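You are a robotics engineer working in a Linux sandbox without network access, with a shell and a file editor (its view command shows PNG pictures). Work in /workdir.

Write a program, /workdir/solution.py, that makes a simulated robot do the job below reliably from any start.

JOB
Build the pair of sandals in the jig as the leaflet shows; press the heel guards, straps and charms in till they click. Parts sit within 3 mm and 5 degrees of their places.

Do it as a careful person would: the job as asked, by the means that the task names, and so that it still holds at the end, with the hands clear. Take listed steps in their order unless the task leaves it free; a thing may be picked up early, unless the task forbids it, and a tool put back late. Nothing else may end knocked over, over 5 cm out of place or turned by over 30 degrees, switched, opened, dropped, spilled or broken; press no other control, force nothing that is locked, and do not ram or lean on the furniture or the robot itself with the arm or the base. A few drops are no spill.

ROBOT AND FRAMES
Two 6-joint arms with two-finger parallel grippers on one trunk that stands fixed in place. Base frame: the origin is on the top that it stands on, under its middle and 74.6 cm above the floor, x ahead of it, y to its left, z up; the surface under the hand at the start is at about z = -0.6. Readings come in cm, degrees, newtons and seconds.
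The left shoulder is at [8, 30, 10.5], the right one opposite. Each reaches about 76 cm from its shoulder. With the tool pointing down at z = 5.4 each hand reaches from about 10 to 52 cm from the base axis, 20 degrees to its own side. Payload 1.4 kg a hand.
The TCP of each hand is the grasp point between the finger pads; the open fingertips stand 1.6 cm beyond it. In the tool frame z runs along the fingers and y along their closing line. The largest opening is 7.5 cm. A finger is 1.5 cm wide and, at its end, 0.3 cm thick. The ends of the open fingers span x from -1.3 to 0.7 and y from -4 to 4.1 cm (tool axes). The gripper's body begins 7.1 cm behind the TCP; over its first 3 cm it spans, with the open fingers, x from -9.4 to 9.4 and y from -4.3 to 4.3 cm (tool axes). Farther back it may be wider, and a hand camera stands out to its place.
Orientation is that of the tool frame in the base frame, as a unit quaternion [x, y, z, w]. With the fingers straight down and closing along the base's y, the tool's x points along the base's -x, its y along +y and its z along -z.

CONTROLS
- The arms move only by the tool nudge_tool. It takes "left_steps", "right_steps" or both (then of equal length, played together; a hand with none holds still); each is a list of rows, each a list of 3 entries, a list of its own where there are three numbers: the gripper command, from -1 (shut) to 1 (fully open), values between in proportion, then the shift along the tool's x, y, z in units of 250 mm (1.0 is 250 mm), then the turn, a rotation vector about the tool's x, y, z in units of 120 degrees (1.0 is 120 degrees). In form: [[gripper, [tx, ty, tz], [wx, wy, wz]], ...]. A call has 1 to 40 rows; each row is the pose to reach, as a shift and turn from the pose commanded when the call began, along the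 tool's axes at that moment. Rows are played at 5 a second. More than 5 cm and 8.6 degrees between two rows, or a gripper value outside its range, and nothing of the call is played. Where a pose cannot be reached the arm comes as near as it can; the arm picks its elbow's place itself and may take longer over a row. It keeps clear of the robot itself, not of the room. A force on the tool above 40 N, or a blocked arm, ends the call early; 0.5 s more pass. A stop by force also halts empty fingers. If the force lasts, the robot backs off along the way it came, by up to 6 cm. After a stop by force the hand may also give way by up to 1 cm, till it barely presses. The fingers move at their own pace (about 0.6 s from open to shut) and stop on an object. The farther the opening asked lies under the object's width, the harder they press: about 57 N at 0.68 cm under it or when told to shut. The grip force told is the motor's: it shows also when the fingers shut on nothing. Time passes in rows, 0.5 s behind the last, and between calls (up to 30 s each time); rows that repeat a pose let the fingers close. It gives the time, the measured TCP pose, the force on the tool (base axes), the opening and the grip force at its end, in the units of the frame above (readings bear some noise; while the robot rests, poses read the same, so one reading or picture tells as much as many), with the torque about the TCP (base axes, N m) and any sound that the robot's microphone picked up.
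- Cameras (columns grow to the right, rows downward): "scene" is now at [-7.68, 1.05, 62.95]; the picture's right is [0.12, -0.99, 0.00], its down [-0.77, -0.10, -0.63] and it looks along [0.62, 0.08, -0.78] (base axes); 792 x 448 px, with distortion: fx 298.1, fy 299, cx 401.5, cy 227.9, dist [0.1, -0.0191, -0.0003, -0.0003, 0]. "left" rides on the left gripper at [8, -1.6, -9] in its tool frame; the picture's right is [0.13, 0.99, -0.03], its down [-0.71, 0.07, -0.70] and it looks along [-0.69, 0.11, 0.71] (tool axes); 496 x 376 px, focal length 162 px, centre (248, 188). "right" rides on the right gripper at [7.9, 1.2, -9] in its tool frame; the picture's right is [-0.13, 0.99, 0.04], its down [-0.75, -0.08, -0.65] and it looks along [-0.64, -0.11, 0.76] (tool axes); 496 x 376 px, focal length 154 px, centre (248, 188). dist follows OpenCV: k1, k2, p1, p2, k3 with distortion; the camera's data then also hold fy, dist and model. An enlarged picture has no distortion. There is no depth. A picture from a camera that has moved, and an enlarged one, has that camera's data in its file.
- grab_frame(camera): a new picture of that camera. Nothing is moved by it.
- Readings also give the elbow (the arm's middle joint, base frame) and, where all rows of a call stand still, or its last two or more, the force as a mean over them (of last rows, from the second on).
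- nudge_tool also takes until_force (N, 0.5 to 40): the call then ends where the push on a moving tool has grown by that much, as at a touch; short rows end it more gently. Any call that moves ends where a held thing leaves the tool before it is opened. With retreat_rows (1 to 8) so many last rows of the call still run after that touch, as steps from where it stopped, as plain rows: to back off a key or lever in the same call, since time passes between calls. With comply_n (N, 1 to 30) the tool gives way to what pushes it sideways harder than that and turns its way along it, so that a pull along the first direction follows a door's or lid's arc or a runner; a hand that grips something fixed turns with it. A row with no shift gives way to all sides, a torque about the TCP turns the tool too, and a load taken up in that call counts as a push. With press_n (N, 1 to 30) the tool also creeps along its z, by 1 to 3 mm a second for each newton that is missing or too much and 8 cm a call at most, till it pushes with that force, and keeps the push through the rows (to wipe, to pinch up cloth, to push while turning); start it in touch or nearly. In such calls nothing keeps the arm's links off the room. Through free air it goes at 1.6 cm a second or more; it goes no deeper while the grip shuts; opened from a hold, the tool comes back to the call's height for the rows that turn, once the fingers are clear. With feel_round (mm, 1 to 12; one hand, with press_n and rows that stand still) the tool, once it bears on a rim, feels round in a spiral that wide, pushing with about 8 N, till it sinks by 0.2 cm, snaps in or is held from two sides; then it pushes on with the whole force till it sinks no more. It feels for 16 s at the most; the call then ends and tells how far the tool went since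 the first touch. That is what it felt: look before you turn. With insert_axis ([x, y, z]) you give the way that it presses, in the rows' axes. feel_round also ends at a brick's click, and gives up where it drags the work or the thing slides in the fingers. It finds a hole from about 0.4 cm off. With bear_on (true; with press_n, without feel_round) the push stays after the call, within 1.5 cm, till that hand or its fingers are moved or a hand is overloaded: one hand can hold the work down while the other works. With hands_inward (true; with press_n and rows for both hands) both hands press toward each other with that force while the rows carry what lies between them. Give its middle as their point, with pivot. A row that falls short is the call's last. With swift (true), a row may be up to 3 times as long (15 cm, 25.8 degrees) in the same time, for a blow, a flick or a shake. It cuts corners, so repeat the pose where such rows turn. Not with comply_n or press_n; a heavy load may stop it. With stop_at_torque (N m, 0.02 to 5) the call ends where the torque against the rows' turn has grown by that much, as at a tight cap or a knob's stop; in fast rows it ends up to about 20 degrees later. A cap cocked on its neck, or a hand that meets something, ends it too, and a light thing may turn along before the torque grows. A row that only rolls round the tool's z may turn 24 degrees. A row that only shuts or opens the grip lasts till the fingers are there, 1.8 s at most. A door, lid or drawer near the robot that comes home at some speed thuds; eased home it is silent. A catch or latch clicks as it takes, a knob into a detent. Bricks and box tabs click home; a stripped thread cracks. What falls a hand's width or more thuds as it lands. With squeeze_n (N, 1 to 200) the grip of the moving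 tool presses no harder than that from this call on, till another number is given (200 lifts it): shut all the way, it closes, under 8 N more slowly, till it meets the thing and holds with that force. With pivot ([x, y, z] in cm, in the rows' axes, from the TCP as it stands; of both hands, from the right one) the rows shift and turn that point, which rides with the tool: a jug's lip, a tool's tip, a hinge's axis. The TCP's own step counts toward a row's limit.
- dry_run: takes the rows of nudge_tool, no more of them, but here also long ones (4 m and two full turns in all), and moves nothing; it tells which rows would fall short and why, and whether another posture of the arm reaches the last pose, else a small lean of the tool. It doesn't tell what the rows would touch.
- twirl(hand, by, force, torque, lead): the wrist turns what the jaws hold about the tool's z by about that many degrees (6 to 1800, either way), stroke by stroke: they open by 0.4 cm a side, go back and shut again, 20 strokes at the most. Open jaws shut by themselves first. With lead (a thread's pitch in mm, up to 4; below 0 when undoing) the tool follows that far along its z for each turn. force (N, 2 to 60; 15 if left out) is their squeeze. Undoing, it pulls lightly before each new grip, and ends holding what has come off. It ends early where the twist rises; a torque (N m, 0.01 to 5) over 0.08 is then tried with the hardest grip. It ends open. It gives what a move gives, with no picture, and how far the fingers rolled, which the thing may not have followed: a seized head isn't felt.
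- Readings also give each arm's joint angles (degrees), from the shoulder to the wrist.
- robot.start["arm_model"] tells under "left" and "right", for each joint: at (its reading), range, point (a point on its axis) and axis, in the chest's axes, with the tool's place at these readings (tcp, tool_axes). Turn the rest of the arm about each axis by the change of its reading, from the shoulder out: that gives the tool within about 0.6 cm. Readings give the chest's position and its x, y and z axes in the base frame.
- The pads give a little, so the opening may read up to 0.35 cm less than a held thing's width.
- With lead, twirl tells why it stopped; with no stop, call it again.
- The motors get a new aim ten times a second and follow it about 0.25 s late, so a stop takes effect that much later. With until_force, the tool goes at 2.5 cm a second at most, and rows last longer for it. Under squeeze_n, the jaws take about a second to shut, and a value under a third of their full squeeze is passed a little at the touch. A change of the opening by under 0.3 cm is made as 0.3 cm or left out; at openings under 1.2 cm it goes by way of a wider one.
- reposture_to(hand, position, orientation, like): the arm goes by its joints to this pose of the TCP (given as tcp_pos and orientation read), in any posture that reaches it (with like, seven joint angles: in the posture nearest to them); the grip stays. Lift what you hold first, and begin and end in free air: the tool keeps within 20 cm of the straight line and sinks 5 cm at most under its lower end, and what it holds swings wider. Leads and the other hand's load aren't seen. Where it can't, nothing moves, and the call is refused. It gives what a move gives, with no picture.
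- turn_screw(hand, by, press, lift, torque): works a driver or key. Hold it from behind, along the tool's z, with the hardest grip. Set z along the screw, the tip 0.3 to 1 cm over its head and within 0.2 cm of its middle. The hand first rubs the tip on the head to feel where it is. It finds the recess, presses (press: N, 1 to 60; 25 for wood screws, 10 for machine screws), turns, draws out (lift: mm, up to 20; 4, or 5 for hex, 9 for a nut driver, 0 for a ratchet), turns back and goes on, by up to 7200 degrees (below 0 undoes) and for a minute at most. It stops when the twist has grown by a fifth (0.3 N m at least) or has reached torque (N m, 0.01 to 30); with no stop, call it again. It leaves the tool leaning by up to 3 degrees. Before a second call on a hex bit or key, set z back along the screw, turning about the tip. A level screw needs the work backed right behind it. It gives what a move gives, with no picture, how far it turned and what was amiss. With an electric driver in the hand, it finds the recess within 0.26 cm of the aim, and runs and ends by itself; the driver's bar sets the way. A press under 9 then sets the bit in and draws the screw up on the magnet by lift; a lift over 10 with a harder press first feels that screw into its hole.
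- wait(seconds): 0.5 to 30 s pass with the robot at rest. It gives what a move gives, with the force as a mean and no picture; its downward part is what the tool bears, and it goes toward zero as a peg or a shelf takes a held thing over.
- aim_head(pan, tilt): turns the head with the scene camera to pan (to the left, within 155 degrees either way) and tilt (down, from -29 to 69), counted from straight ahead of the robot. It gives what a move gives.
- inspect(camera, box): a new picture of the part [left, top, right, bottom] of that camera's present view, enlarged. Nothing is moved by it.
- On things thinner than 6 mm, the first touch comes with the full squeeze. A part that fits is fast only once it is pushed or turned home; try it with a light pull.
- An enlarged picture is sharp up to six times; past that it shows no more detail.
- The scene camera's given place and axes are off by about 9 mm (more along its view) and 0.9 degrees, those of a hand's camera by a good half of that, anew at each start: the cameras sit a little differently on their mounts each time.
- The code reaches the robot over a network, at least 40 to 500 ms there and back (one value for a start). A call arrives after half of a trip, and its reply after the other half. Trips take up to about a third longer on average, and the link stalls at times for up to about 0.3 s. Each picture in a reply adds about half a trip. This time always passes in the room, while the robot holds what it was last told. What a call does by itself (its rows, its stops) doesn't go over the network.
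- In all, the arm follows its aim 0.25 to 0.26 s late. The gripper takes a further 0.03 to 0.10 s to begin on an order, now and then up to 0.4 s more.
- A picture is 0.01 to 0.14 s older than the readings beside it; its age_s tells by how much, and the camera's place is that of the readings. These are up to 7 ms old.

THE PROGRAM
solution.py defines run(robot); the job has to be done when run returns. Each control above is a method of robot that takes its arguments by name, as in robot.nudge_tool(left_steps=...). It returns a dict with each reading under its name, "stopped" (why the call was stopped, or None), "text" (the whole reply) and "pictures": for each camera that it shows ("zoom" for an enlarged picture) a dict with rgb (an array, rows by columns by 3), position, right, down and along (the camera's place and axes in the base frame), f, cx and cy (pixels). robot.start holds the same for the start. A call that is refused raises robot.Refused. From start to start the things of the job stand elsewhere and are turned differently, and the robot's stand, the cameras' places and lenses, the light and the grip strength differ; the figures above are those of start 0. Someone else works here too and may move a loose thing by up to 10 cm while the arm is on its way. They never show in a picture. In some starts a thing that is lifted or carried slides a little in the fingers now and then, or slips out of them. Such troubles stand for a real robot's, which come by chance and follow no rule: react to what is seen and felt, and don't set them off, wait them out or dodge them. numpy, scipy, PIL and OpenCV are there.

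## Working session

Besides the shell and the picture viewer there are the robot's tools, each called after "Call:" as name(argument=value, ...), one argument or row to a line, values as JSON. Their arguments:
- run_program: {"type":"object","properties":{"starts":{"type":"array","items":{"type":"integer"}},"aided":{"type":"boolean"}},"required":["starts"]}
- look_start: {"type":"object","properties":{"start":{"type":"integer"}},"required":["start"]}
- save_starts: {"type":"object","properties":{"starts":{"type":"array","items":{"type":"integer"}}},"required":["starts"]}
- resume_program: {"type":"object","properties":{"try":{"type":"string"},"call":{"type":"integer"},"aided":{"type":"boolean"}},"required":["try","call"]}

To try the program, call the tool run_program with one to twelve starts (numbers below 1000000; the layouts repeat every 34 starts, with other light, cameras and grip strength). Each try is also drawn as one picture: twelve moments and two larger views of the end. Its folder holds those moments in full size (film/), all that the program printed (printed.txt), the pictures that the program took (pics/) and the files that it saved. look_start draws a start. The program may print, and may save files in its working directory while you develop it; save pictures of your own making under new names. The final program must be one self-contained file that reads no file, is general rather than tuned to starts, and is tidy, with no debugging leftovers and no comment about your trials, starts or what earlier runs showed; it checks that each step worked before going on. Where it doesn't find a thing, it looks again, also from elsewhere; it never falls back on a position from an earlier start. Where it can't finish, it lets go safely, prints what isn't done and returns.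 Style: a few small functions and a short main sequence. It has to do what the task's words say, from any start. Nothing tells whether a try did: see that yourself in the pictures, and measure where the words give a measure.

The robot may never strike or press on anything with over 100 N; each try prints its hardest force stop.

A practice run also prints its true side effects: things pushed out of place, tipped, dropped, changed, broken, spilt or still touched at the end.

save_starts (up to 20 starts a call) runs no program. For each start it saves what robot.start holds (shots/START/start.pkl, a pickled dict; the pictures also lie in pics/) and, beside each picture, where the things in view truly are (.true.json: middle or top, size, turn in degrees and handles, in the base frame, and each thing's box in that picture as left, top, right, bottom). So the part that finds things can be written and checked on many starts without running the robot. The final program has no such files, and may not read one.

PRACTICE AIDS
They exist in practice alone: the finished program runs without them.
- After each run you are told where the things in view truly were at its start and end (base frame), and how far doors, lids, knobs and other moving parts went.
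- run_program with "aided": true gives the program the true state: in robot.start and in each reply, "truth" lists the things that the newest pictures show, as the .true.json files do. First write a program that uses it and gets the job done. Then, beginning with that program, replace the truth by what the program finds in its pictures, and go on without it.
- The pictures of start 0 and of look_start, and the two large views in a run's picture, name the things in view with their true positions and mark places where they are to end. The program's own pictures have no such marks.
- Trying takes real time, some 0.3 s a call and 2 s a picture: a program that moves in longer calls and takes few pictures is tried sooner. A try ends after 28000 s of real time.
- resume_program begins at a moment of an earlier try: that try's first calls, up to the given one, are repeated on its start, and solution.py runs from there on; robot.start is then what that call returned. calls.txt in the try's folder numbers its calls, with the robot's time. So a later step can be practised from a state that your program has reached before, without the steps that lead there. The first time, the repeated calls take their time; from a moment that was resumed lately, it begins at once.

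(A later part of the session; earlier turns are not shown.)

View /workdir/v/a.png

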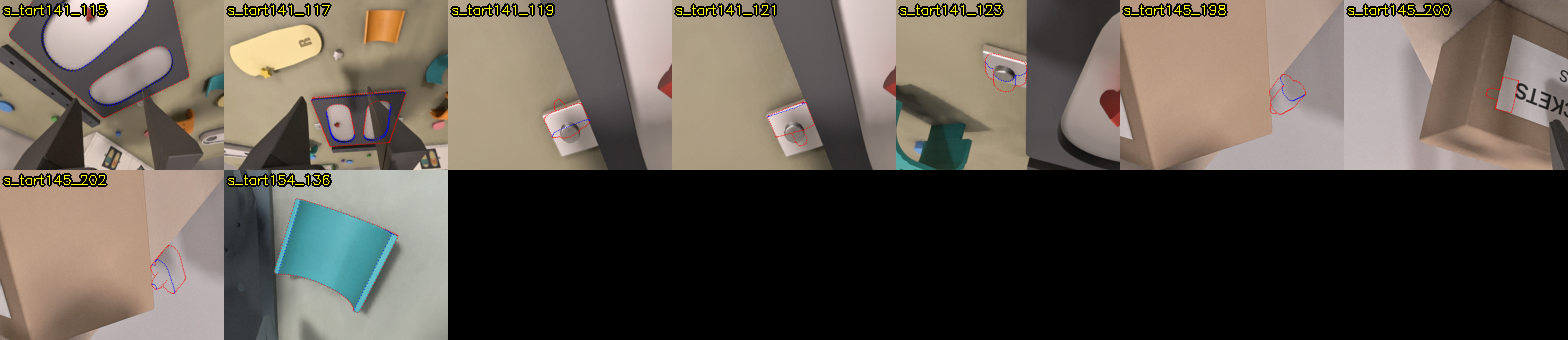

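```bash
cd /workdir && wc -l src/*.py
```

```text
   190 src/1_geometry.py
    15 src/1z_dev.py
   190 src/2_parts.py
   211 src/3_vision.py
   262 src/4_arm.py
   218 src/5_survey.py
   168 src/6_moves.py
   269 src/7_bench.py
   264 src/8_grasps.py
   461 src/9_skills.py
  2248 total
```

```bash
cd /workdir && cat src/7_*.py
```

```text
# ------------------------------------------------------------------ getting to know the work place

def pocket_white(view, jig=np.eye(4)):
    """The colour of the pockets' light grey floors."""
    spots = ring([(x * side, y) for side in (-1, 1) for x in (4, 5, 6) for y in range(-5, 6)], POCKET_FLOOR)
    pixels = view.project(move(jig, spots))
    x, y = pixels[view.shows(pixels)].round().astype(int).T
    colours = view.rgb[y, x].astype(float)
    return np.median(colours[colours.min(1) >= np.median(colours.min(1))], 0)


def sight_jig(view):
    """Where the jig seems to be, for a camera whose pose may be a few centimetres and degrees off."""
    chart = Chart((-18, -18), (18, 18), .25)
    fits = match_outlines(view, chart, .7, [PLATE, *POCKETS], np.arange(-12, 13, 2))
    guess = peaks(chart, .7 - JIG_TOP, *fits, 1, 1)[0][1]
    best = guess, 0
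    for shake in range(12):
        start = nudged(guess, RANDOM.normal(0, (.4, .4, .8, 3, 3, 1)) * (shake > 0))
        best = max(best, fit(JIG, guess, [view], (5, 5, 5, 9, 9, 9), scales=(6, 4, 3, 2, 1, 1), start=start), key=lambda f: f[1])
        if best[1] > .65:
            break
    return best


def calibrate(arm, room):
    """Shows the jig to the hand's camera from all round, and fits the arm's errors to that."""
    middle, visited, whites = np.array([0, 0, JIG_TOP]), [], []
    spots = [middle + (x, y, 0) for x, y in ((0, 0), (-4, -4), (4, -4), (4, 4), (-4, 4))]
    for _ in range(18):
        q, cost = (np.concatenate(column) for column in zip(*(viewpoints(arm, spot, 30, room) for spot in spots)))
        novelty = np.min([norm((q - v) * (2, 1, 1, 1, 1, .5), axis=1) for v in visited], 0) if visited else 0
        visited.append(q[np.argmax(novelty - 8 * cost)])
        try:
            travel(arm, visited[-1], room)
        except Trouble:
            continue
        view = arm.view(middle, 26)
        T, score = fit(JIG, np.eye(4), [view], (1, 1, 1, 3, 3, 3), scales=(4, 3, 2, 1, 1))
        if score < .65:
            T, score = sight_jig(view)
        log('jig', arm.side, score, gap(np.eye(4), T))  # DEV
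        if score > .55:
            arm.sightings.append((arm.read, arm.command - arm.read, inv(view.T) @ T))
            arm.calibrate()
            whites.append(pocket_white(view, T))
            arm.white = np.median(whites, 0)
        if len(arm.sightings) >= 10:
            log('calibrated', arm.side, arm.calibrate().std(0), arm.white)  # DEV
            return
    raise Trouble('the %s camera does not make out the jig' % arm.side)


def scene_tiles(robot, whole):
    """Enlarged pictures that together cover the table within the arms' reach."""
    pixels = whole.project(Chart((-12, -76), (76, 76), 2).points().reshape(-1, 3))
    pixels = pixels[whole.shows(pixels)]
    width, height = whole.size // 4
    for top in np.arange(pixels[:, 1].min(), pixels[:, 1].max(), height - 8).clip(0, whole.size[1] - height):
        row = pixels[abs(pixels[:, 1] - top - height / 2) < height / 2, 0]
        for left in np.linspace(row.min(), row.max() - width, int(np.ceil((np.ptp(row) - 10) / (width - 10)))).clip(0):
            reply = robot.inspect(camera='scene', box=[int(left), int(top), int(left + width), int(top + height)])
            yield reply['pictures']['zoom']


def scene_view(robot):
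    picture = robot.grab_frame(camera='scene')['pictures']['scene']
    return View(picture, camera_pose(picture))


def find_stand(robot):
    """The robot's pose in the jig's frame, roughly."""
    for pan in (0, 20, -20):
        robot.aim_head(pan=pan, tilt=60)
        T, score = find_jig(scene_view(robot))
        if score > .45:
            robot.aim_head(pan=float(.5 * np.degrees(np.arctan2(T[1, 3], T[0, 3]))), tilt=60)
            return inv(T)
    raise Trouble('the jig is not in sight')


def overview(robot, stand, earlier=None):
    """A sharp picture of the whole table. Its camera is placed by the jig, or as in an earlier one."""
    picture = stitch(list(scene_tiles(robot, scene_view(robot))))
    if earlier:
        return View(picture, *earlier)
    view = View(picture, stand @ camera_pose(picture))
    T, score = fit(JIG, np.eye(4), [view.cropped((0, 0, 0), 34)], (1.5, 1.5, 1.5, 1, 1, 3), scales=(5, 3, 2, 1, 1))
    view.T = inv(T) @ view.T
    view.white = pocket_white(view)
    log('overview', score, gap(np.eye(4), T), view.white)  # DEV
    return view


def robot_silhouette(view, arms):
    """Mask of what the robot itself covers in the view."""
    ball, stand = box((-3.2,) * 3, (3.2,) * 3, 10), arms[0].stand
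    pieces = [move(stand, np.vstack([ring(circle(5.5), 0), ring(circle(2.5, 8, (-8, 0)), 35)]))]
    for arm in arms:
        joints = np.vstack([move(arm.base, (0, 0, -7)), bones(arm, arm.q)[[0, 3, 4, 7, 8]]])
        pieces += [np.vstack([a + ball, b + ball]) for a, b in zip(joints, joints[1:])]
        pieces += [move(arm.tool, np.vstack([BODY_CORNERS, finger_points(WIDEST)])), move(arm.base, ring(BASE_PLATE, -10))]
    return np.any([silhouette(view, piece) for piece in pieces], 0)


def feel_height(arm, room):
    """Touches the jig with the shut fingers, to learn how far they stand from the camera."""
    spots = ring([(0, y) for y in range(-8, 9, 2)], JIG_TOP)
    spots = spots[Room.chart.lookup(room.wide, spots) <= JIG_TOP + .01]
    grasps = make_grasps([((0, 0, 0), 0, 0, 0), ((0, 0, 0), 90, 0, 0)], np.arange(-15., 16, 5), [(.07, 0, 0)], (0,))
    costs = workable(arm, lift(.6) @ pose(spots), grasps, np.zeros((len(spots), len(grasps.pose))), room, 1)
    if np.isfinite(costs).any():
        i, k = np.unravel_index(costs.argmin(), costs.shape)
        T, arm.opening = pose(spots[i]) @ grasps.pose[k], 0
        travel(arm, arm.joints(lift(1.5) @ T), room)
        arm.touch_down(T, JIG_TOP)
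        log('touch', arm.side, move(arm.tool, finger_points(0))[:, 2].min() - JIG_TOP, arm.terms[1, :3])  # DEV
        arm.touches.append((arm.read, arm.command - arm.read))
        arm.calibrate()
        arm.rise(2)


def hover(part, T, heights):
    """How far a part at T would float over what lies under it; below 0 if it would be sunk in that."""
    points = move(T, part.mesh.points)
    drops = points[:, 2].min() - Room.chart.lookup(heights, points)
    return drops[abs(drops).argmin()]


class Bench:
    """The two arms, and what is known of the things on the table."""

    def __init__(self, robot):
        self.robot, self.stand, self.active, self.scene_camera = robot, find_stand(robot), None, None
        self.rack, self.parts = make_parts()
        self.jig, self.ground = self.parts[0].host, bare_table(self.stand)
        self.arms = left, right = Arm(robot, 'left', self.stand), Arm(robot, 'right', self.stand)
        left.other, right.other = right, left
        self.clutter = (4.7 + 1.2 * (Room.chart.points()[..., 1] - 15).clip(0, 18)).astype('f')
        self.unseen = np.ones(Room.chart.shape, bool)

    def things(self):
        return [thing for thing in (self.jig, self.rack, *self.parts) if thing.T is not None]

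    def loose(self):
        return [part for part in self.parts if part.T is not None and not part.placed and all(part is not arm.load for arm in self.arms)]

    def neighbours(self, part, reach):
        distances = {other: part.distance_to([*other.outline, other.middle]) for other in self.loose() if other is not part}
        return [other for other in sorted(distances, key=distances.get) if distances[other] < reach]

    def at_rest(self, part, T):
        """The pose, freed of small errors in tilt and height."""
        rests = np.concatenate(part.symmetry[:, :3, :3] @ np.transpose(part.rests), 1).T @ T[:3, :3].T
        middle, level = pose(move(T, part.mesh.middle)), rests[:, 2].min() < -.995
        if level:
            T = middle @ righted(rests[rests[:, 2].argmin()]) @ inv(middle) @ T
        drop = hover(part, T, self.heights(part))
        return lift(-drop * (drop < .62 * level)) @ T

    def confirm(self, part, T):
        """Takes a part's pose from a close look. What was taken for a small unknown thing there was this part."""
        part.T, part.confirmed, part.seen_closely = T, True, True
        if not in_its_host(part):
            part.T = self.at_rest(part, T)
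        labels, _ = ndimage.label((self.clutter > 0) & (self.clutter < 4))
        self.clutter[np.isin(labels, np.setdiff1d(Room.chart.lookup(labels, [part.middle[:2], *part.outline]), 0))] = 0

    def lying_on(self, part):
        return [other for other in self.neighbours(part, 0) if other.middle[2] > part.middle[2] + .3 and other.mesh.size < part.mesh.size]

    def in_the_way(self, part):
        """Loose parts that lie on this one or on the jig, or behind the jig where a strap would bar the way to them."""
        others = [other for other in self.loose() if other is not part]
        behind = [other for other in others if part.kind == 'strap' and other.kind == 'charm' and other.middle[1] > 9]
        return self.lying_on(part) + [other for other in others if self.jig.distance_to([other.middle]) < -.3] + behind

    def heights(self, without=None):
        heights = self.ground.copy()
        for thing in self.things()[1:]:
            if thing is not without and all(thing is not arm.load for arm in self.arms):
                stamp(heights, thing.mesh, thing.T)
        return heights

    def room(self, without=None):
        return Room(np.maximum(self.heights(without), self.clutter))

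    def blockers(self, arm, thing):
        """Triangles of all that may hide the thing from the hand's camera."""
        near = [other for other in self.things()[1:] if other is not thing and thing.distance_to([*other.outline, other.middle]) < 3]
        return np.vstack([move(arm.tool, finger_triangles(arm.width)), *(move(lift(.06) @ other.T, other.mesh.tri) for other in near)])

    def viewpoints(self, point, size, tried=()):
        """Ways to look at a point, unlike those tried, the best first: cost, line of sight, posture and arm."""
        room, options = self.room(), []
        for arm in self.arms:
            q, cost = viewpoints(arm, point, size, room)
            sight = unit((arm.place(q) @ arm.mount)[:, :3, 3] - point)
            cost += norm(point - arm.base[:3, 3]) / 12 + (arm is not self.active) + sum(5 * sight @ way for way in tried)
            options += zip(cost, sight, q, itertools.repeat(arm))
        return sorted(options, key=lambda option: option[0])

    def go(self, arm, q, opening=None):
        """Takes an arm, with what it holds, to a posture, once the other arm is out of its way."""
        room = self.room()
        park(arm.other, room)
        self.active, arm.clicked, arm.opening = arm, False, arm.opening if opening is None else opening
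        if arm.load:
            samples = arm.load.mesh.points[::len(arm.load.mesh.points) // 80]
            return travel(arm, q, room, move(inv(arm.grasp), samples))
        travel(arm, q, room)

    def survey(self, bow):
        """Looks over the table for all that has no known place. What the arms hide depends on how far they bow."""
        for arm in self.arms:
            park(arm, self.room(), 0, bow)
        view = overview(self.robot, self.stand, self.scene_camera)
        self.scene_camera = view.T, view.white
        wanted = [thing for thing in (self.rack, *self.parts) if thing.T is None]
        clutter, unseen = find_parts(view, wanted, self.things(), self.ground, robot_silhouette(view, self.arms))
        heights, unseen = (PLAN.lookup(layer, Room.chart.points()) for layer in (clutter_heights(clutter), unseen))
        first_guess = np.maximum(heights, self.clutter * (unseen & (self.clutter > 8)))
        self.clutter = np.where(self.unseen, first_guess, np.where(unseen, self.clutter, np.minimum(heights, self.clutter)))
        self.unseen &= unseen
        snap_plan(self, view)  # DEV
        for arm in self.arms:
            park(arm, self.room())

    def look_over(self, point):
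        """Looks round a point on the table with a hand's camera, for all that has no known place."""
        for _, _, q, arm in self.viewpoints(point, 30)[:1]:
            self.go(arm, q, WIDEST)
            view = arm.view(point, 26)
            hand = silhouette(view, move(arm.tool, finger_rings(WIDEST, -1)).reshape(-1, 3)) | silhouette(view, move(arm.tool, finger_rings(WIDEST, 1)).reshape(-1, 3))
            find_parts(view, [part for part in self.parts if part.T is None], self.things(), self.ground, hand, .48)
            log(' look_over', point, [p.name for p in self.parts if p.T is None]); snap(view, self.jig, self.jig.T)  # DEV

    def unknown_things(self):
        """Where small things lie that have not been recognised, the nearest to the jig first."""
        labels, count = ndimage.label((self.clutter > 0) & (self.clutter < 4))
        spots = [Room.chart.points()[labels == k].mean(0) for k in range(1, count + 1) if (self.ground[labels == k] > 0).mean() < .3]
        return sorted((spot for spot in spots if norm(spot - BOLTS, axis=1).min() > 1.5), key=norm)[:4]

    def find(self, part):
        """Looks for a part where it was last, where the scene camera sees badly, and then everywhere."""
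        first = [part.last_place, *self.unknown_things(), np.zeros(3), *move(self.stand, [(16, 40, 0), (16, -40, 0)])]
        rest = move(self.stand, [(x, y, 0) for x in (18, 36, 54, 0) for y in range(-54, 55, 18)])
        searches = [(self.look_over, first), (self.survey, (-30, 20)), (self.look_over, [*ring(circle(9, 4), 0), *rest])]
        for search, where in ((search, where) for search, wheres in searches for where in wheres):
            with contextlib.suppress(Trouble):
                search(where)
            if part.T is not None:
                return
        part.wrong_places = []
        raise Trouble('the %s is not in sight' % part.name)

    def prepare(self):
        self.survey(-30)
        for arm in self.arms:
            room = self.room()
            park(arm.other, room)
            calibrate(arm, room)
            feel_height(arm, room)
            self.active, arm.stand = arm, arm.base @ inv(arm.mounting)
        self.stand = (self.arms[0].stand + self.arms[1].stand) / 2
        self.ground = bare_table(self.stand)
        self.survey(20)
```

```bash
cd /workdir && cat src/9_*.py
```

```text
# ------------------------------------------------------------------ looking

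def refit(bench, arm, thing, spread, guesses=None, axes=np.eye(3), mesh=None):
    """Takes a picture and fits a thing whose pose is nearly known: the pose and the share of edges that match."""
    guesses, mesh = np.array(guesses or [thing.T]), mesh or thing.mesh
    middles, blockers = move(guesses, mesh.middle), bench.blockers(arm, thing)
    view = arm.view(middles.mean(0), mesh.size + 1.5 + np.ptp(middles[:, 2]))
    per_cm = view.focal[0] / norm(middles[0] - view.T[:3, 3])
    scales = np.geomspace(max(3, per_cm * spread[0] / 3), max(1, per_cm * .035), 4)[[0, 1, 2, 3, 3]]
    fits = [fit(mesh, guess, [view], spread, blockers, scales, axes) for guess in guesses]
    while len(fits) < 8 and max(share for _, share in fits) < .55:
        start = nudged(guesses[0], np.kron(np.eye(2), axes) @ RANDOM.normal(0, spread))
        fits.append(fit(mesh, guesses[0], [view], spread, blockers, scales, axes, start))
    T, share = max(fits, key=lambda found: found[1])
    if len(guesses) == 1:  # a small thing's size tells little of its distance
        sight = unit(move(T, mesh.middle) - view.T[:3, 3])
        off, way = np.array([move(T, mesh.middle) - middles[0], sight]) @ axes / spread[:3]
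        T = pose(-sight * (off @ way) / (way @ way + (mesh.size / .3) ** 2)) @ T
    log('  refit', thing.name, share, gap(guesses[0], T)); snap(view, thing, T, blockers, None if mesh is thing.mesh else (arm.grasp, min(1, (arm.width + .03) / arm.span)))  # DEV
    return T, share


def locate(bench, arm, host):
    """Where this hand's camera sees a thing that should stand still."""
    T, share = refit(bench, arm, host, (.15, .15, .12, .6, .6, 1))
    if share < .3 and host.kind == 'sole':
        host.placed = False
        raise Trouble('the %s has left its place' % host.name)
    return T if share > .45 else host.T


def nearest_seat(part):
    return part.look_alike(part.seats[0], part.T)


def misfit(part):
    """How far a part is from its seat: sideways, upward at its worst corner, and turned about the vertical."""
    seat, hull = nearest_seat(part), part.mesh.hull
    off = gap(seat @ pose(part.mesh.middle), part.T @ pose(part.mesh.middle))
    return norm(off[:2]), (move(part.T, hull) - move(seat, hull))[:, 2].max(), abs(off[5]) * (len(part.symmetry) < 20)


def in_its_host(part):
    return part.host is not None and part.host.placed and misfit(part)[0] < 1.5 and misfit(part)[1] > -1


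def find_in_seat(bench, arm, part):
    """Looks whether a part stands in its seat, at whatever depth."""
    seen = locate(bench, arm, part.host) @ inv(part.host.T)
    guesses = [lift(height) @ seen @ nearest_seat(part) for height in np.arange(0, part.entry + .4, .25)]
    T, share = refit(bench, arm, part, (.15, .15, .2, 5, 5, 6), guesses)
    if share > .5:
        part.T, part.seen_closely = inv(seen) @ T, True
    return share > .5


def possible_poses(part, slanting):
    """Sets of poses that a part may have near its supposed place, at rest or leaning on something, each with how unlikely it is."""
    if part.outlines:
        turns = turn('z', heading(part.T) + np.array([-4, -2, 0, 2, 4, 176, 178, 180, 182, 184]))
        slants = pose(R=spin(np.array(list(itertools.product((-8, 0, 8), (-20, 0, 20), [0])) if slanting else [(0, 0, 0)], float)))
        return [(pose(part.middle) @ (turns[:, None] @ slants).reshape(-1, 4, 4) @ pose(-part.mesh.middle), 0)]
    if slanting:
        turns = Rotation.from_quat(RANDOM.normal(size=(4, 40 + 160 // len(part.symmetry), 4)).reshape(-1, 4)).as_matrix()
        return [(poses, 0) for poses in np.split(pose(part.middle) @ pose(R=turns) @ pose(-part.mesh.middle), 4)]
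    others = [(part.poses_at(part.middle, 12, [rest]), .1 * np.exp(-steadiness(part.mesh, rest) / 4)) for rest in part.rests]
    return [(part.T[None], 0), *others]


def recognise(bench, arm, part):
    """Searches a close picture for a part that may lie any way round near its supposed place."""
    if part.kind != 'charm' and in_its_host(part) and find_in_seat(bench, arm, part):
        return True
    reach, enough = 1.2 if part.outlines else 2, .49 if 'cloud' in part.name else .56
    view, fingers = arm.view(part.middle, part.mesh.size + 2 * reach), move(arm.tool, finger_triangles(arm.width))
    twins = [other for other in bench.loose() if other.kind == part.kind and part.outlines] or [part]
    heights, options = bench.heights(part), []
    for slanting in (False, True):
        spread = (1, 1, .3, 1, 1, 10) if part.outlines and not slanting else (1, 1, 1, 8, 8, 15)
        for one, (poses, doubt) in itertools.product(twins, possible_poses(part, slanting)):
            score, T, share = best_pose(one, poses, view, reach, spread, 2 + 3 // len(part.rests), fingers)
            adrift = abs(hover(one, T, heights)) * (not in_its_host(part))
            worth = score - doubt - .08 * slanting - np.interp(adrift, (.25, .9), (0, .15))
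            options.append((worth, max(score, min(share - .08, score + .15)) - .05 * slanting, T, one))
        _, score, T, found = max(options, key=lambda option: option[0])
        log(' recognise', part.name, '->', found.name, score, gap(part.T, T), 'tilt', tilt(T), 'low', move(T, part.mesh.hull)[:, 2].min(), 'SLANT' * slanting); snap(view, found, T)  # DEV
        if not .2 < score < enough + .1 * (part.carried and bench.jig.distance_to(part.outline) < 0):
            break
    if score > enough:
        T, part.T = found.look_alike(T, part.T), found.T
        bench.confirm(found, T)
    return score > enough and found is part


def examine(bench, part):
    """Looks at a part, and at what lies close to it, with a hand's camera."""
    if part.T is None:
        bench.find(part)
    for _ in range(3):
        for _, sight, q, arm in bench.viewpoints(part.middle, part.mesh.size, part.sights[-2:])[:1]:
            part.sights.append(sight)
            with contextlib.suppress(Trouble):
                bench.go(arm, q, WIDEST)
                if recognise(bench, arm, part):
                    return [recognise(bench, arm, other) for other in bench.neighbours(part, 3) if not other.seen_closely]
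    part.lose()
    raise Trouble('the %s is not where it was seen' % part.name)


# ------------------------------------------------------------------ taking and placing

def check_hold(bench, arm):
    """Measures how the part sits in the hand, where it may have turned or slid."""
    part = arm.load
    part.T = arm.tool @ inv(arm.grasp)
    mesh = part.mesh if part.kind == 'charm' else part.mesh.squashed(arm.grasp, min(1, (arm.width + .03) / arm.span))
    T, share = refit(bench, arm, part, (.15, .06, .15, 2, 4, 4), None, arm.tool[:3, :3], mesh)
    if share < .6:
        pinch = arm.tool @ lift(TIP - .5)
        swung = pinch @ turn('y', np.arange(-30, 31, 15)) @ inv(pinch) @ part.T
        guesses = [T @ turn('z', angle) for T in swung for angle in (range(-45, 46, 15) if part.kind == 'charm' else [0])]
        T, share = refit(bench, arm, part, (.4, .1, .4, 6, 10, 10), guesses, arm.tool[:3, :3], mesh)
    if share < .5 or arm.width < .4 * arm.span:
        raise Trouble('the %s does not sit in the hand as it should' % part.name)
    part.T, arm.grasp = T, inv(T) @ arm.tool


def feel_beside(bench, arm, part, T):
    """Touches the surface beside a part, if the fingers get there from the pose: how much higher it is than thought."""
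    room, level = bench.room(part), move(part.T, part.mesh.hull)[:, 2].min()
    points = move(T, np.vstack([finger_points(arm.width), BODY]))
    lowest = points[points[:, 2].argmin()]
    flat = room.headroom(room.wide, points) > lowest[2] - level - .05 and Room.chart.lookup(room.fine, lowest) > level - .1
    return arm.touch_down(T, level) - level if flat and lowest[2] < level + 1.2 else np.inf


def approach(bench, arm, part, grasp, opening):
    """Brings the hand over the part and takes a last look at it from there. Returns the part's pose."""
    above, supposed = lift(HANDLING[part.kind].rise) @ part.T @ grasp, part.T
    bench.go(arm, arm.joints(above), opening)
    arm.glide(above, 4)
    T, share = refit(bench, arm, part, (.25, .25, .15, 2, 2, 5))
    if share > .58:
        return T
    if recognise(bench, arm, part) and (abs(gap(supposed, part.T)) < (1, 1, .5, 12, 12, 12)).all():
        return part.T
    part.seen_closely = False
    raise Trouble('the %s has moved' % part.name)


def close_in(bench, part, plan):
    """Brings the open fingers round the part, feeling for the height of a small one. Returns the part's pose."""
    arm = plan.arm
    T = approach(bench, arm, part, plan.grasp, plan.opening)
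    arm.glide(lift(HANDLING[part.kind].rise - .6) @ T @ plan.grasp, 3)
    higher = feel_beside(bench, arm, part, T @ plan.grasp) if part.mesh.size < 5 else np.inf
    log('  felt', higher)  # DEV
    if abs(higher) < .55:
        felt = lift(part.middle[2] + higher - move(T, part.mesh.middle)[2]) @ T
        T, share = refit(bench, arm, part, (.3, .3, .04, 2, 2, 5), [felt])
        if share < .48:
            part.seen_closely = False
            raise Trouble('the %s has moved' % part.name)
    arm.settle(T @ plan.grasp, .1 if part.kind == 'charm' else .13)
    return T


def take(bench, part, plan):
    arm, handling = plan.arm, HANDLING[part.kind]
    part.failed_holds.append((arm.side, plan.grasp))
    part.T = T = close_in(bench, part, plan)
    tool = arm.tool
    if part.kind == 'guard':  # held tighter, it springs from the fingers or is too narrow for its slot
        arm.grip(plan.width + .25)
        arm.grip(plan.width - (.14 if plan.place.is_seat else .45 if in_its_host(part) else .3))
    else:
        arm.grip(0, handling.squeeze)
    log(' gripped', part.name, 'width', arm.width, 'of', plan.width, 'force', arm.reply[arm.side + '_gripper_force'], gap(tool, arm.tool))  # DEV
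    arm.load, arm.grasp, arm.span = part, inv(T) @ tool, plan.width
    part.seen_closely, part.carried, part.presses, part.sights = False, True, 0, []
    arm.grasp = arm.grasp @ pose((0, (inv(arm.grasp) @ plan.grasp)[1, 3], 0))
    if not (.5 if part.kind == 'strap' else .8) * plan.width - .35 < arm.width < plan.width + .3:
        let_go(arm, plan.opening, handling.rise)
        raise Trouble('the fingers missed the %s' % part.name)
    arm.glide(lift(handling.rise) @ tool, 2)
    check_hold(bench, arm)


def let_go(arm, opening, rise):
    if arm.load:
        arm.load.T = arm.tool @ inv(arm.grasp)
    arm.load = None
    arm.grip(opening)
    arm.rise(rise)


def press(arm, T, point, force):
    """Presses down harder and harder, and eases off again. Tells whether anything clicked."""
    reached = 0
    for level in np.linspace(0, force, int(force // 7) + 2)[1:]:
        if not arm.clicked:
            arm.push(T, point, np.r_[np.linspace(reached, level, 4)[1:], level, level])
            reached = level
            log('  push', level, arm.reply[arm.side + '_contact_force'], gap(T, arm.tool))  # DEV
    arm.push(T, point, np.r_[np.linspace(reached, 0, int(reached // 4) + 2)[1:], 0, 0])
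    return arm.clicked


def enter(bench, arm, host, seat):
    """Lowers the held part into the opening of its host, stirring if it catches. Returns the seat's pose."""
    part, target = arm.load, host.T @ seat
    for _ in range(4):
        arm.glide(lift(part.entry + .55) @ target @ arm.grasp, 6)
        check_hold(bench, arm)
        target = locate(bench, arm, host) @ seat
        rim = lift(part.entry) @ target @ arm.grasp
        corners = move(inv(arm.grasp), part.mesh.hull[move(target, part.mesh.hull)[:, 2].argsort()[:40]])
        arm.settle(lift(.25) @ rim, .09, corners)
        arm.glide(lift(-.5) @ rim, 6, .2)
        for reach in (.12, .22, 0):
            depth = (move(rim, corners) - move(arm.tool, corners))[:, 2].mean()
            log('  depth', depth, gap(rim, arm.tool))  # DEV
            if depth > min(.25, move(rim, finger_points(arm.width))[:, 2].min() - move(rim, corners)[:, 2].min() - .15):
                return target
            if reach:
                arm.stir(lift(-depth) @ rim, move(rim, corners).mean(0), reach, 32 * reach / part.mesh.size * (part.kind != 'charm'))
    raise Trouble('the %s does not go into the %s' % (part.name, host.name))


def hook_in(bench, arm, host, seat):
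    """Sets a heel guard's back behind the footbed and rights it, which guides it into its slot. Returns the seat's pose."""
    part, target = arm.load, host.T @ seat
    for other in bench.parts:  # the footbed may shift meanwhile, and will be checked again
        other.placed &= other.kind != 'footbed' or other.host is not host
    leans = np.array([14., 10, 7, 3, 0])
    postures = arm.joints(tipped_back(part, target, -.3, .6, leans) @ arm.grasp)
    lean = leans[np.argmax(arm_is_clear(arm, postures, bench.room(), .3) | (leans == 0))]
    for _ in range(3):
        arm.glide(tipped_back(part, target, -.3, .6, lean) @ arm.grasp, 6)
        check_hold(bench, arm)
        target = locate(bench, arm, host) @ seat
        foot = part.mesh.hull[move(target, part.mesh.hull)[:, 2] < move(target, part.mesh.middle)[2]]
        arm.settle(tipped_back(part, target, -.3, .3, lean) @ arm.grasp, .09, move(inv(arm.grasp), foot))
        for step in (.15, .08, lean), (.1, -.45, lean), (.03, -.6, 0):
            arm.glide(tipped_back(part, target, *step) @ arm.grasp, 6, .3)
        check_hold(bench, arm)
        depth = part.entry - (move(part.T, foot) - move(target, foot))[:, 2].max()
        log('  depth', depth, gap(target, part.T))  # DEV
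        if depth > .2 and norm(gap(target, part.T)[3:]) < 12:
            return target
        arm.rise(1)
    raise Trouble('the %s does not go into the %s' % (part.name, host.name))


def put(bench, plan):
    """Carries the held part to its place, as squarely as the hand can hold it there, and lets go of it."""
    arm, part, (host, T, *_) = plan.arm, plan.arm.load, plan.place
    handling, leans = HANDLING[part.kind], np.arange(-12., 13, 2)
    poses = leaning(T, arm.grasp[:3, 1], leans)
    costs = workable(arm, lift(plan.place.short + .15) @ poses, present_hold(arm), abs(leans)[:, None], bench.room(), handling.rise - .5)[:, 0]
    lean = leans[np.minimum(costs, 99 + abs(leans)).argmin()] * (len(part.rests) > 1)
    log(' put', part.name, host and host.name, costs.min(), 'lean', lean, 'grasp off', gap(np.eye(4), inv(plan.grasp) @ arm.grasp))  # DEV
    entry = 0 if host is None else part.entry
    target = leaning(T, arm.grasp[:3, 1], lean)
    bench.go(arm, arm.joints(lift(min(handling.rise, entry + 1.5)) @ target @ arm.grasp))
    if host is None:
        with contextlib.suppress(Trouble):
            check_hold(bench, arm)
        arm.glide(lift(-.1 - move(target, part.mesh.hull)[:, 2].min()) @ target @ arm.grasp, 8, .4)
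    else:
        target = (hook_in if part.kind == 'guard' else enter)(bench, arm, host, inv(host.T) @ target)
        goal = lift(max(0, handling.short - .2)) @ target @ arm.grasp
        arm.glide(goal, 3, .3)
        if plan.place.is_seat and not handling.short:
            force = handling.force if tilt(goal) > 155 and part.kind == 'charm' else 6
            part.clicked = press(arm, goal, move(target, (*part.mesh.middle[:2], 0)), force)
    narrow = host is not None and part.kind == 'cushion'  # opened wider, the fingers wedge in the sole's recess
    let_go(arm, arm.span + .3 if narrow else max(plan.opening, arm.width + .6), handling.rise)
    part.T = T
    return arm


def press_on_top(bench, part, shift):
    """Presses a part home with the fingertips, which first work it sideways by the shift."""
    y, opening, ways = {'guard': (-1.45, 3.5, [0]), 'strap': (.6, 0, [0, 90]), 'charm': (0, 0, [60, 90, 120])}.get(part.kind, (0, 0, [0, 90]))
    top = move(part.T, (0, y, 0))
    top[2] = move(part.T, part.mesh.hull)[:, 2].max() - .5 * (part.kind == 'sole')
    grasps = make_grasps([((0, 0, 0), way, opening, way / 90) for way in ways], np.arange(-35., 36, 5), [(.07, 0, 0)], (0,))
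    grasps = grasps._replace(cost=grasps.cost + 30 * (1 + grasps.pose[:, 2, 2]))
    costs = [workable(arm, lift(.6) @ pose([top]), grasps, grasps.cost[None] + (arm is not bench.active), bench.room(), 1)[0] for arm in bench.arms]
    if not np.isfinite(costs).any():
        raise Trouble('no hand gets at the %s' % part.name)
    which, k = np.unravel_index(np.argmin(costs), np.shape(costs))
    tips = move(grasps.pose[k], finger_points(opening))
    arm, T = bench.arms[which], pose(top - tips[tips[:, 2] < tips[:, 2].min() + .06].mean(0)) @ grasps.pose[k]
    bench.go(arm, arm.joints(lift(1.5) @ T), opening)
    if part.kind == 'charm':
        T = locate(bench, arm, part.host) @ inv(part.host.T) @ T
    arm.settle(lift(.4) @ T, .12)
    arm.glide(lift(-.1) @ T, 2, .2)
    T = pose((*shift[:2], -.1)) @ T
    if HANDLING[part.kind].force < 10:
        arm.stir(lift(-.2) @ T, top, .2, 2)
    part.clicked |= press(arm, T, top, HANDLING[part.kind].force)
    arm.rise(2)


# ------------------------------------------------------------------ the job

def carry(bench, part, plan):
    log(' direct' if plan.place.is_seat else ' aside', part.name, plan.arm.side, plan.cost, plan.place.host and plan.place.host.kind, plan.place.T[:2, 3], 'tilt', tilt(part.T), tilt(plan.place.T), 'tool', 180 - tilt(part.T @ plan.grasp), 180 - tilt(plan.place.T @ plan.grasp), 'pad', move(inv(plan.grasp), part.mesh.centre_of_mass)[::2], 'w', plan.width, plan.opening)  # DEV
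    take(bench, part, plan)
    arm, part.failed_holds = put(bench, plan), []
    if plan.place.is_seat and find_in_seat(bench, arm, part):
        make_fast(bench, part)


def slide(bench, part):
    """Slides a part a little way with the shut fingers, if that can be done."""
    if not part.seen_closely:
        examine(bench, part)
    plan = best_slide(bench, part)
    if plan:
        arm, T, step, gain = plan
        log(' shove', part.name, arm.side, part.middle, step, 180 - tilt(T), 'side', T[2, 1], 'axis', abs(unit(step) @ part.T[:3, 2]))  # DEV
        before = part.middle
        T = pose((move(approach(bench, arm, part, inv(part.T) @ T, 0), part.mesh.middle) - before) * (1, 1, 0)) @ T
        level = move(T, finger_points(0))[:, 2].min() - .35
        arm.settle(T, .2)
        T = lift(np.clip(arm.touch_down(T, level) - level, -.3, .3) - .2) @ T
        arm.glide(T, 2)
        arm.glide(pose(step) @ T, 2, .3)
        arm.glide(pose(step - .5 * unit(step) + (0, 0, .2)) @ T, 2)
        arm.rise(HANDLING[part.kind].rise)
        part.T, part.seen_closely = pose(gain) @ part.T, False
        return True


def lay_down(bench, part):
    """Carries a part to a free place on the table, if that can be done."""
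    if not part.seen_closely:
        examine(bench, part)
    room = bench.room(part)
    for plan in moves(bench.arms, part, table_places(part, bench.arms, room), room)[:1]:
        carry(bench, part, plan)
        return True


def set_aside(bench, part):
    """Moves a part to where there is more room; if no hand gets at it, a neighbour goes first."""
    near, further = bench.neighbours(part, 2), bench.neighbours(part, 13)
    ways = (lay_down, [part, *near]), (slide, [part]), (lay_down, further), (slide, further)
    if not any(way(bench, (bench.lying_on(one) or [one])[0]) for way, parts in ways for one in parts):
        raise Trouble('no hand gets at the %s' % part.name)


def near_seat(part):
    """Whether a part lies so well in its seat that pressing will bring it home."""
    aside, high, turned = misfit(part)
    limit = part.entry + (-.1 if part.kind in ('guard', 'strap') else .4)
    limit -= (HANDLING[part.kind].force < 10 and part.presses > 2) * (limit - .28)
    return aside < .5 and -1 < high < limit and turned < (3.2 if part.kind == 'charm' else 12) and not (part.turned_over and tilt(part.T) > 90)


def turn_over(part):
    """A heel guard's ends look alike, but only one of them clicks: notes that it stands on the wrong one."""
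    log(' turn_over')  # DEV
    part.T, part.turned_over, part.presses = part.look_alike(part.T, part.T @ part.symmetry[int(tilt(part.T) < 90)]), True, 0


def make_fast(bench, part):
    """Presses on a part that lies in its seat, till it is home."""
    for pressed in range(3):
        aside, high, turned = misfit(part)
        log(' misfit', part.name, aside, high, turned, 'clicked', part.clicked)  # DEV
        if part.clicked or (HANDLING[part.kind].force < 10 and aside < .25 and high < .28 and turned < 4.5):
            part.T, part.placed = nearest_seat(part), True
            return
        if not near_seat(part):
            break
        if part.kind == 'guard' and (pressed and high < .5 or part.presses > 4):
            return turn_over(part)
        press_on_top(bench, part, gap(part.T, nearest_seat(part)))
        part.presses += 1
        examine(bench, part)
    raise Trouble('the %s is not in its seat' % part.name)


def advance(bench, part):
    """Takes the next step that brings the part to its seat."""
    examine(bench, part)
    if near_seat(part):
        return make_fast(bench, part)
    for other in bench.in_the_way(part):
        return set_aside(bench, other)
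    plan = next_move(bench, part)
    return carry(bench, part, plan) if plan else set_aside(bench, part)


def free_hand(bench, arm):
    """Lays down what a hand still holds, on a free place if it can, or notes that it is lost."""
    part, room = arm.load, bench.room()
    part.T = arm.tool @ inv(arm.grasp)
    if arm.width < .1 or arm.reply[arm.side + '_gripper_force'] < .25:
        arm.load = None
        return part.lose()
    for plan in moves([arm], part, table_places(part, [arm], room), room)[:2]:
        with contextlib.suppress(Trouble):
            return put(bench, plan) if arm.load else None
    points = np.vstack([move(inv(arm.grasp), part.mesh.points), BODY, finger_points(arm.width)])
    with contextlib.suppress(Trouble):
        arm.glide(lift(-max(room.headroom(room.fine, move(arm.tool, points)), 0)) @ arm.tool, 3)
    let_go(arm, arm.width + .8, 2.5)


def next_step(bench, parts):
    """What to do next, and to which part. All parts must be accounted for, since a stray one may lie in another's way."""
    for part in parts:
        if part.T is None or part.kind == 'charm' and not part.confirmed:
            return examine, part
    return advance, next(part for part in parts if not part.placed)


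def attempt(bench, step, part):
    """Takes a step, and tidies up after a mishap. Returns what went wrong, if anything did."""
    try:
        step(bench, part)
    except MISHAPS as trouble:
        log('TROUBLE', part.name, trouble if isinstance(trouble, Trouble) else 'CRASH ' + __import__('traceback').format_exc())  # DEV
        if bench.active.load:
            with contextlib.suppress(*MISHAPS):
                free_hand(bench, bench.active)
        return trouble


def build(bench):
    tries, trouble = Counter(), None
    while not all(part.placed for part in bench.parts):
        step, part = next_step(bench, bench.parts)
        tries[part] += 1 + 2 * (part.T is None)
        if tries[part] > 30:
            raise Trouble(trouble or 'the %s does not go into its place' % part.name)
        trouble = attempt(bench, step, part)


def run(robot):
    bench = None
    try:
        bench = Bench(robot)
        bench.prepare()
        build(bench)
    except (robot.Refused, *MISHAPS) as why:
        left = ', '.join(part.name for part in bench.parts if not part.placed) if bench else 'all parts'
        print('Stopped: %s. Not fitted: %s.' % (why, left))
    for arm in bench.arms if bench else []:
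        with contextlib.suppress(robot.Refused, *MISHAPS):
            if arm.load:
                free_hand(bench, arm)
            park(arm, bench.room())
```

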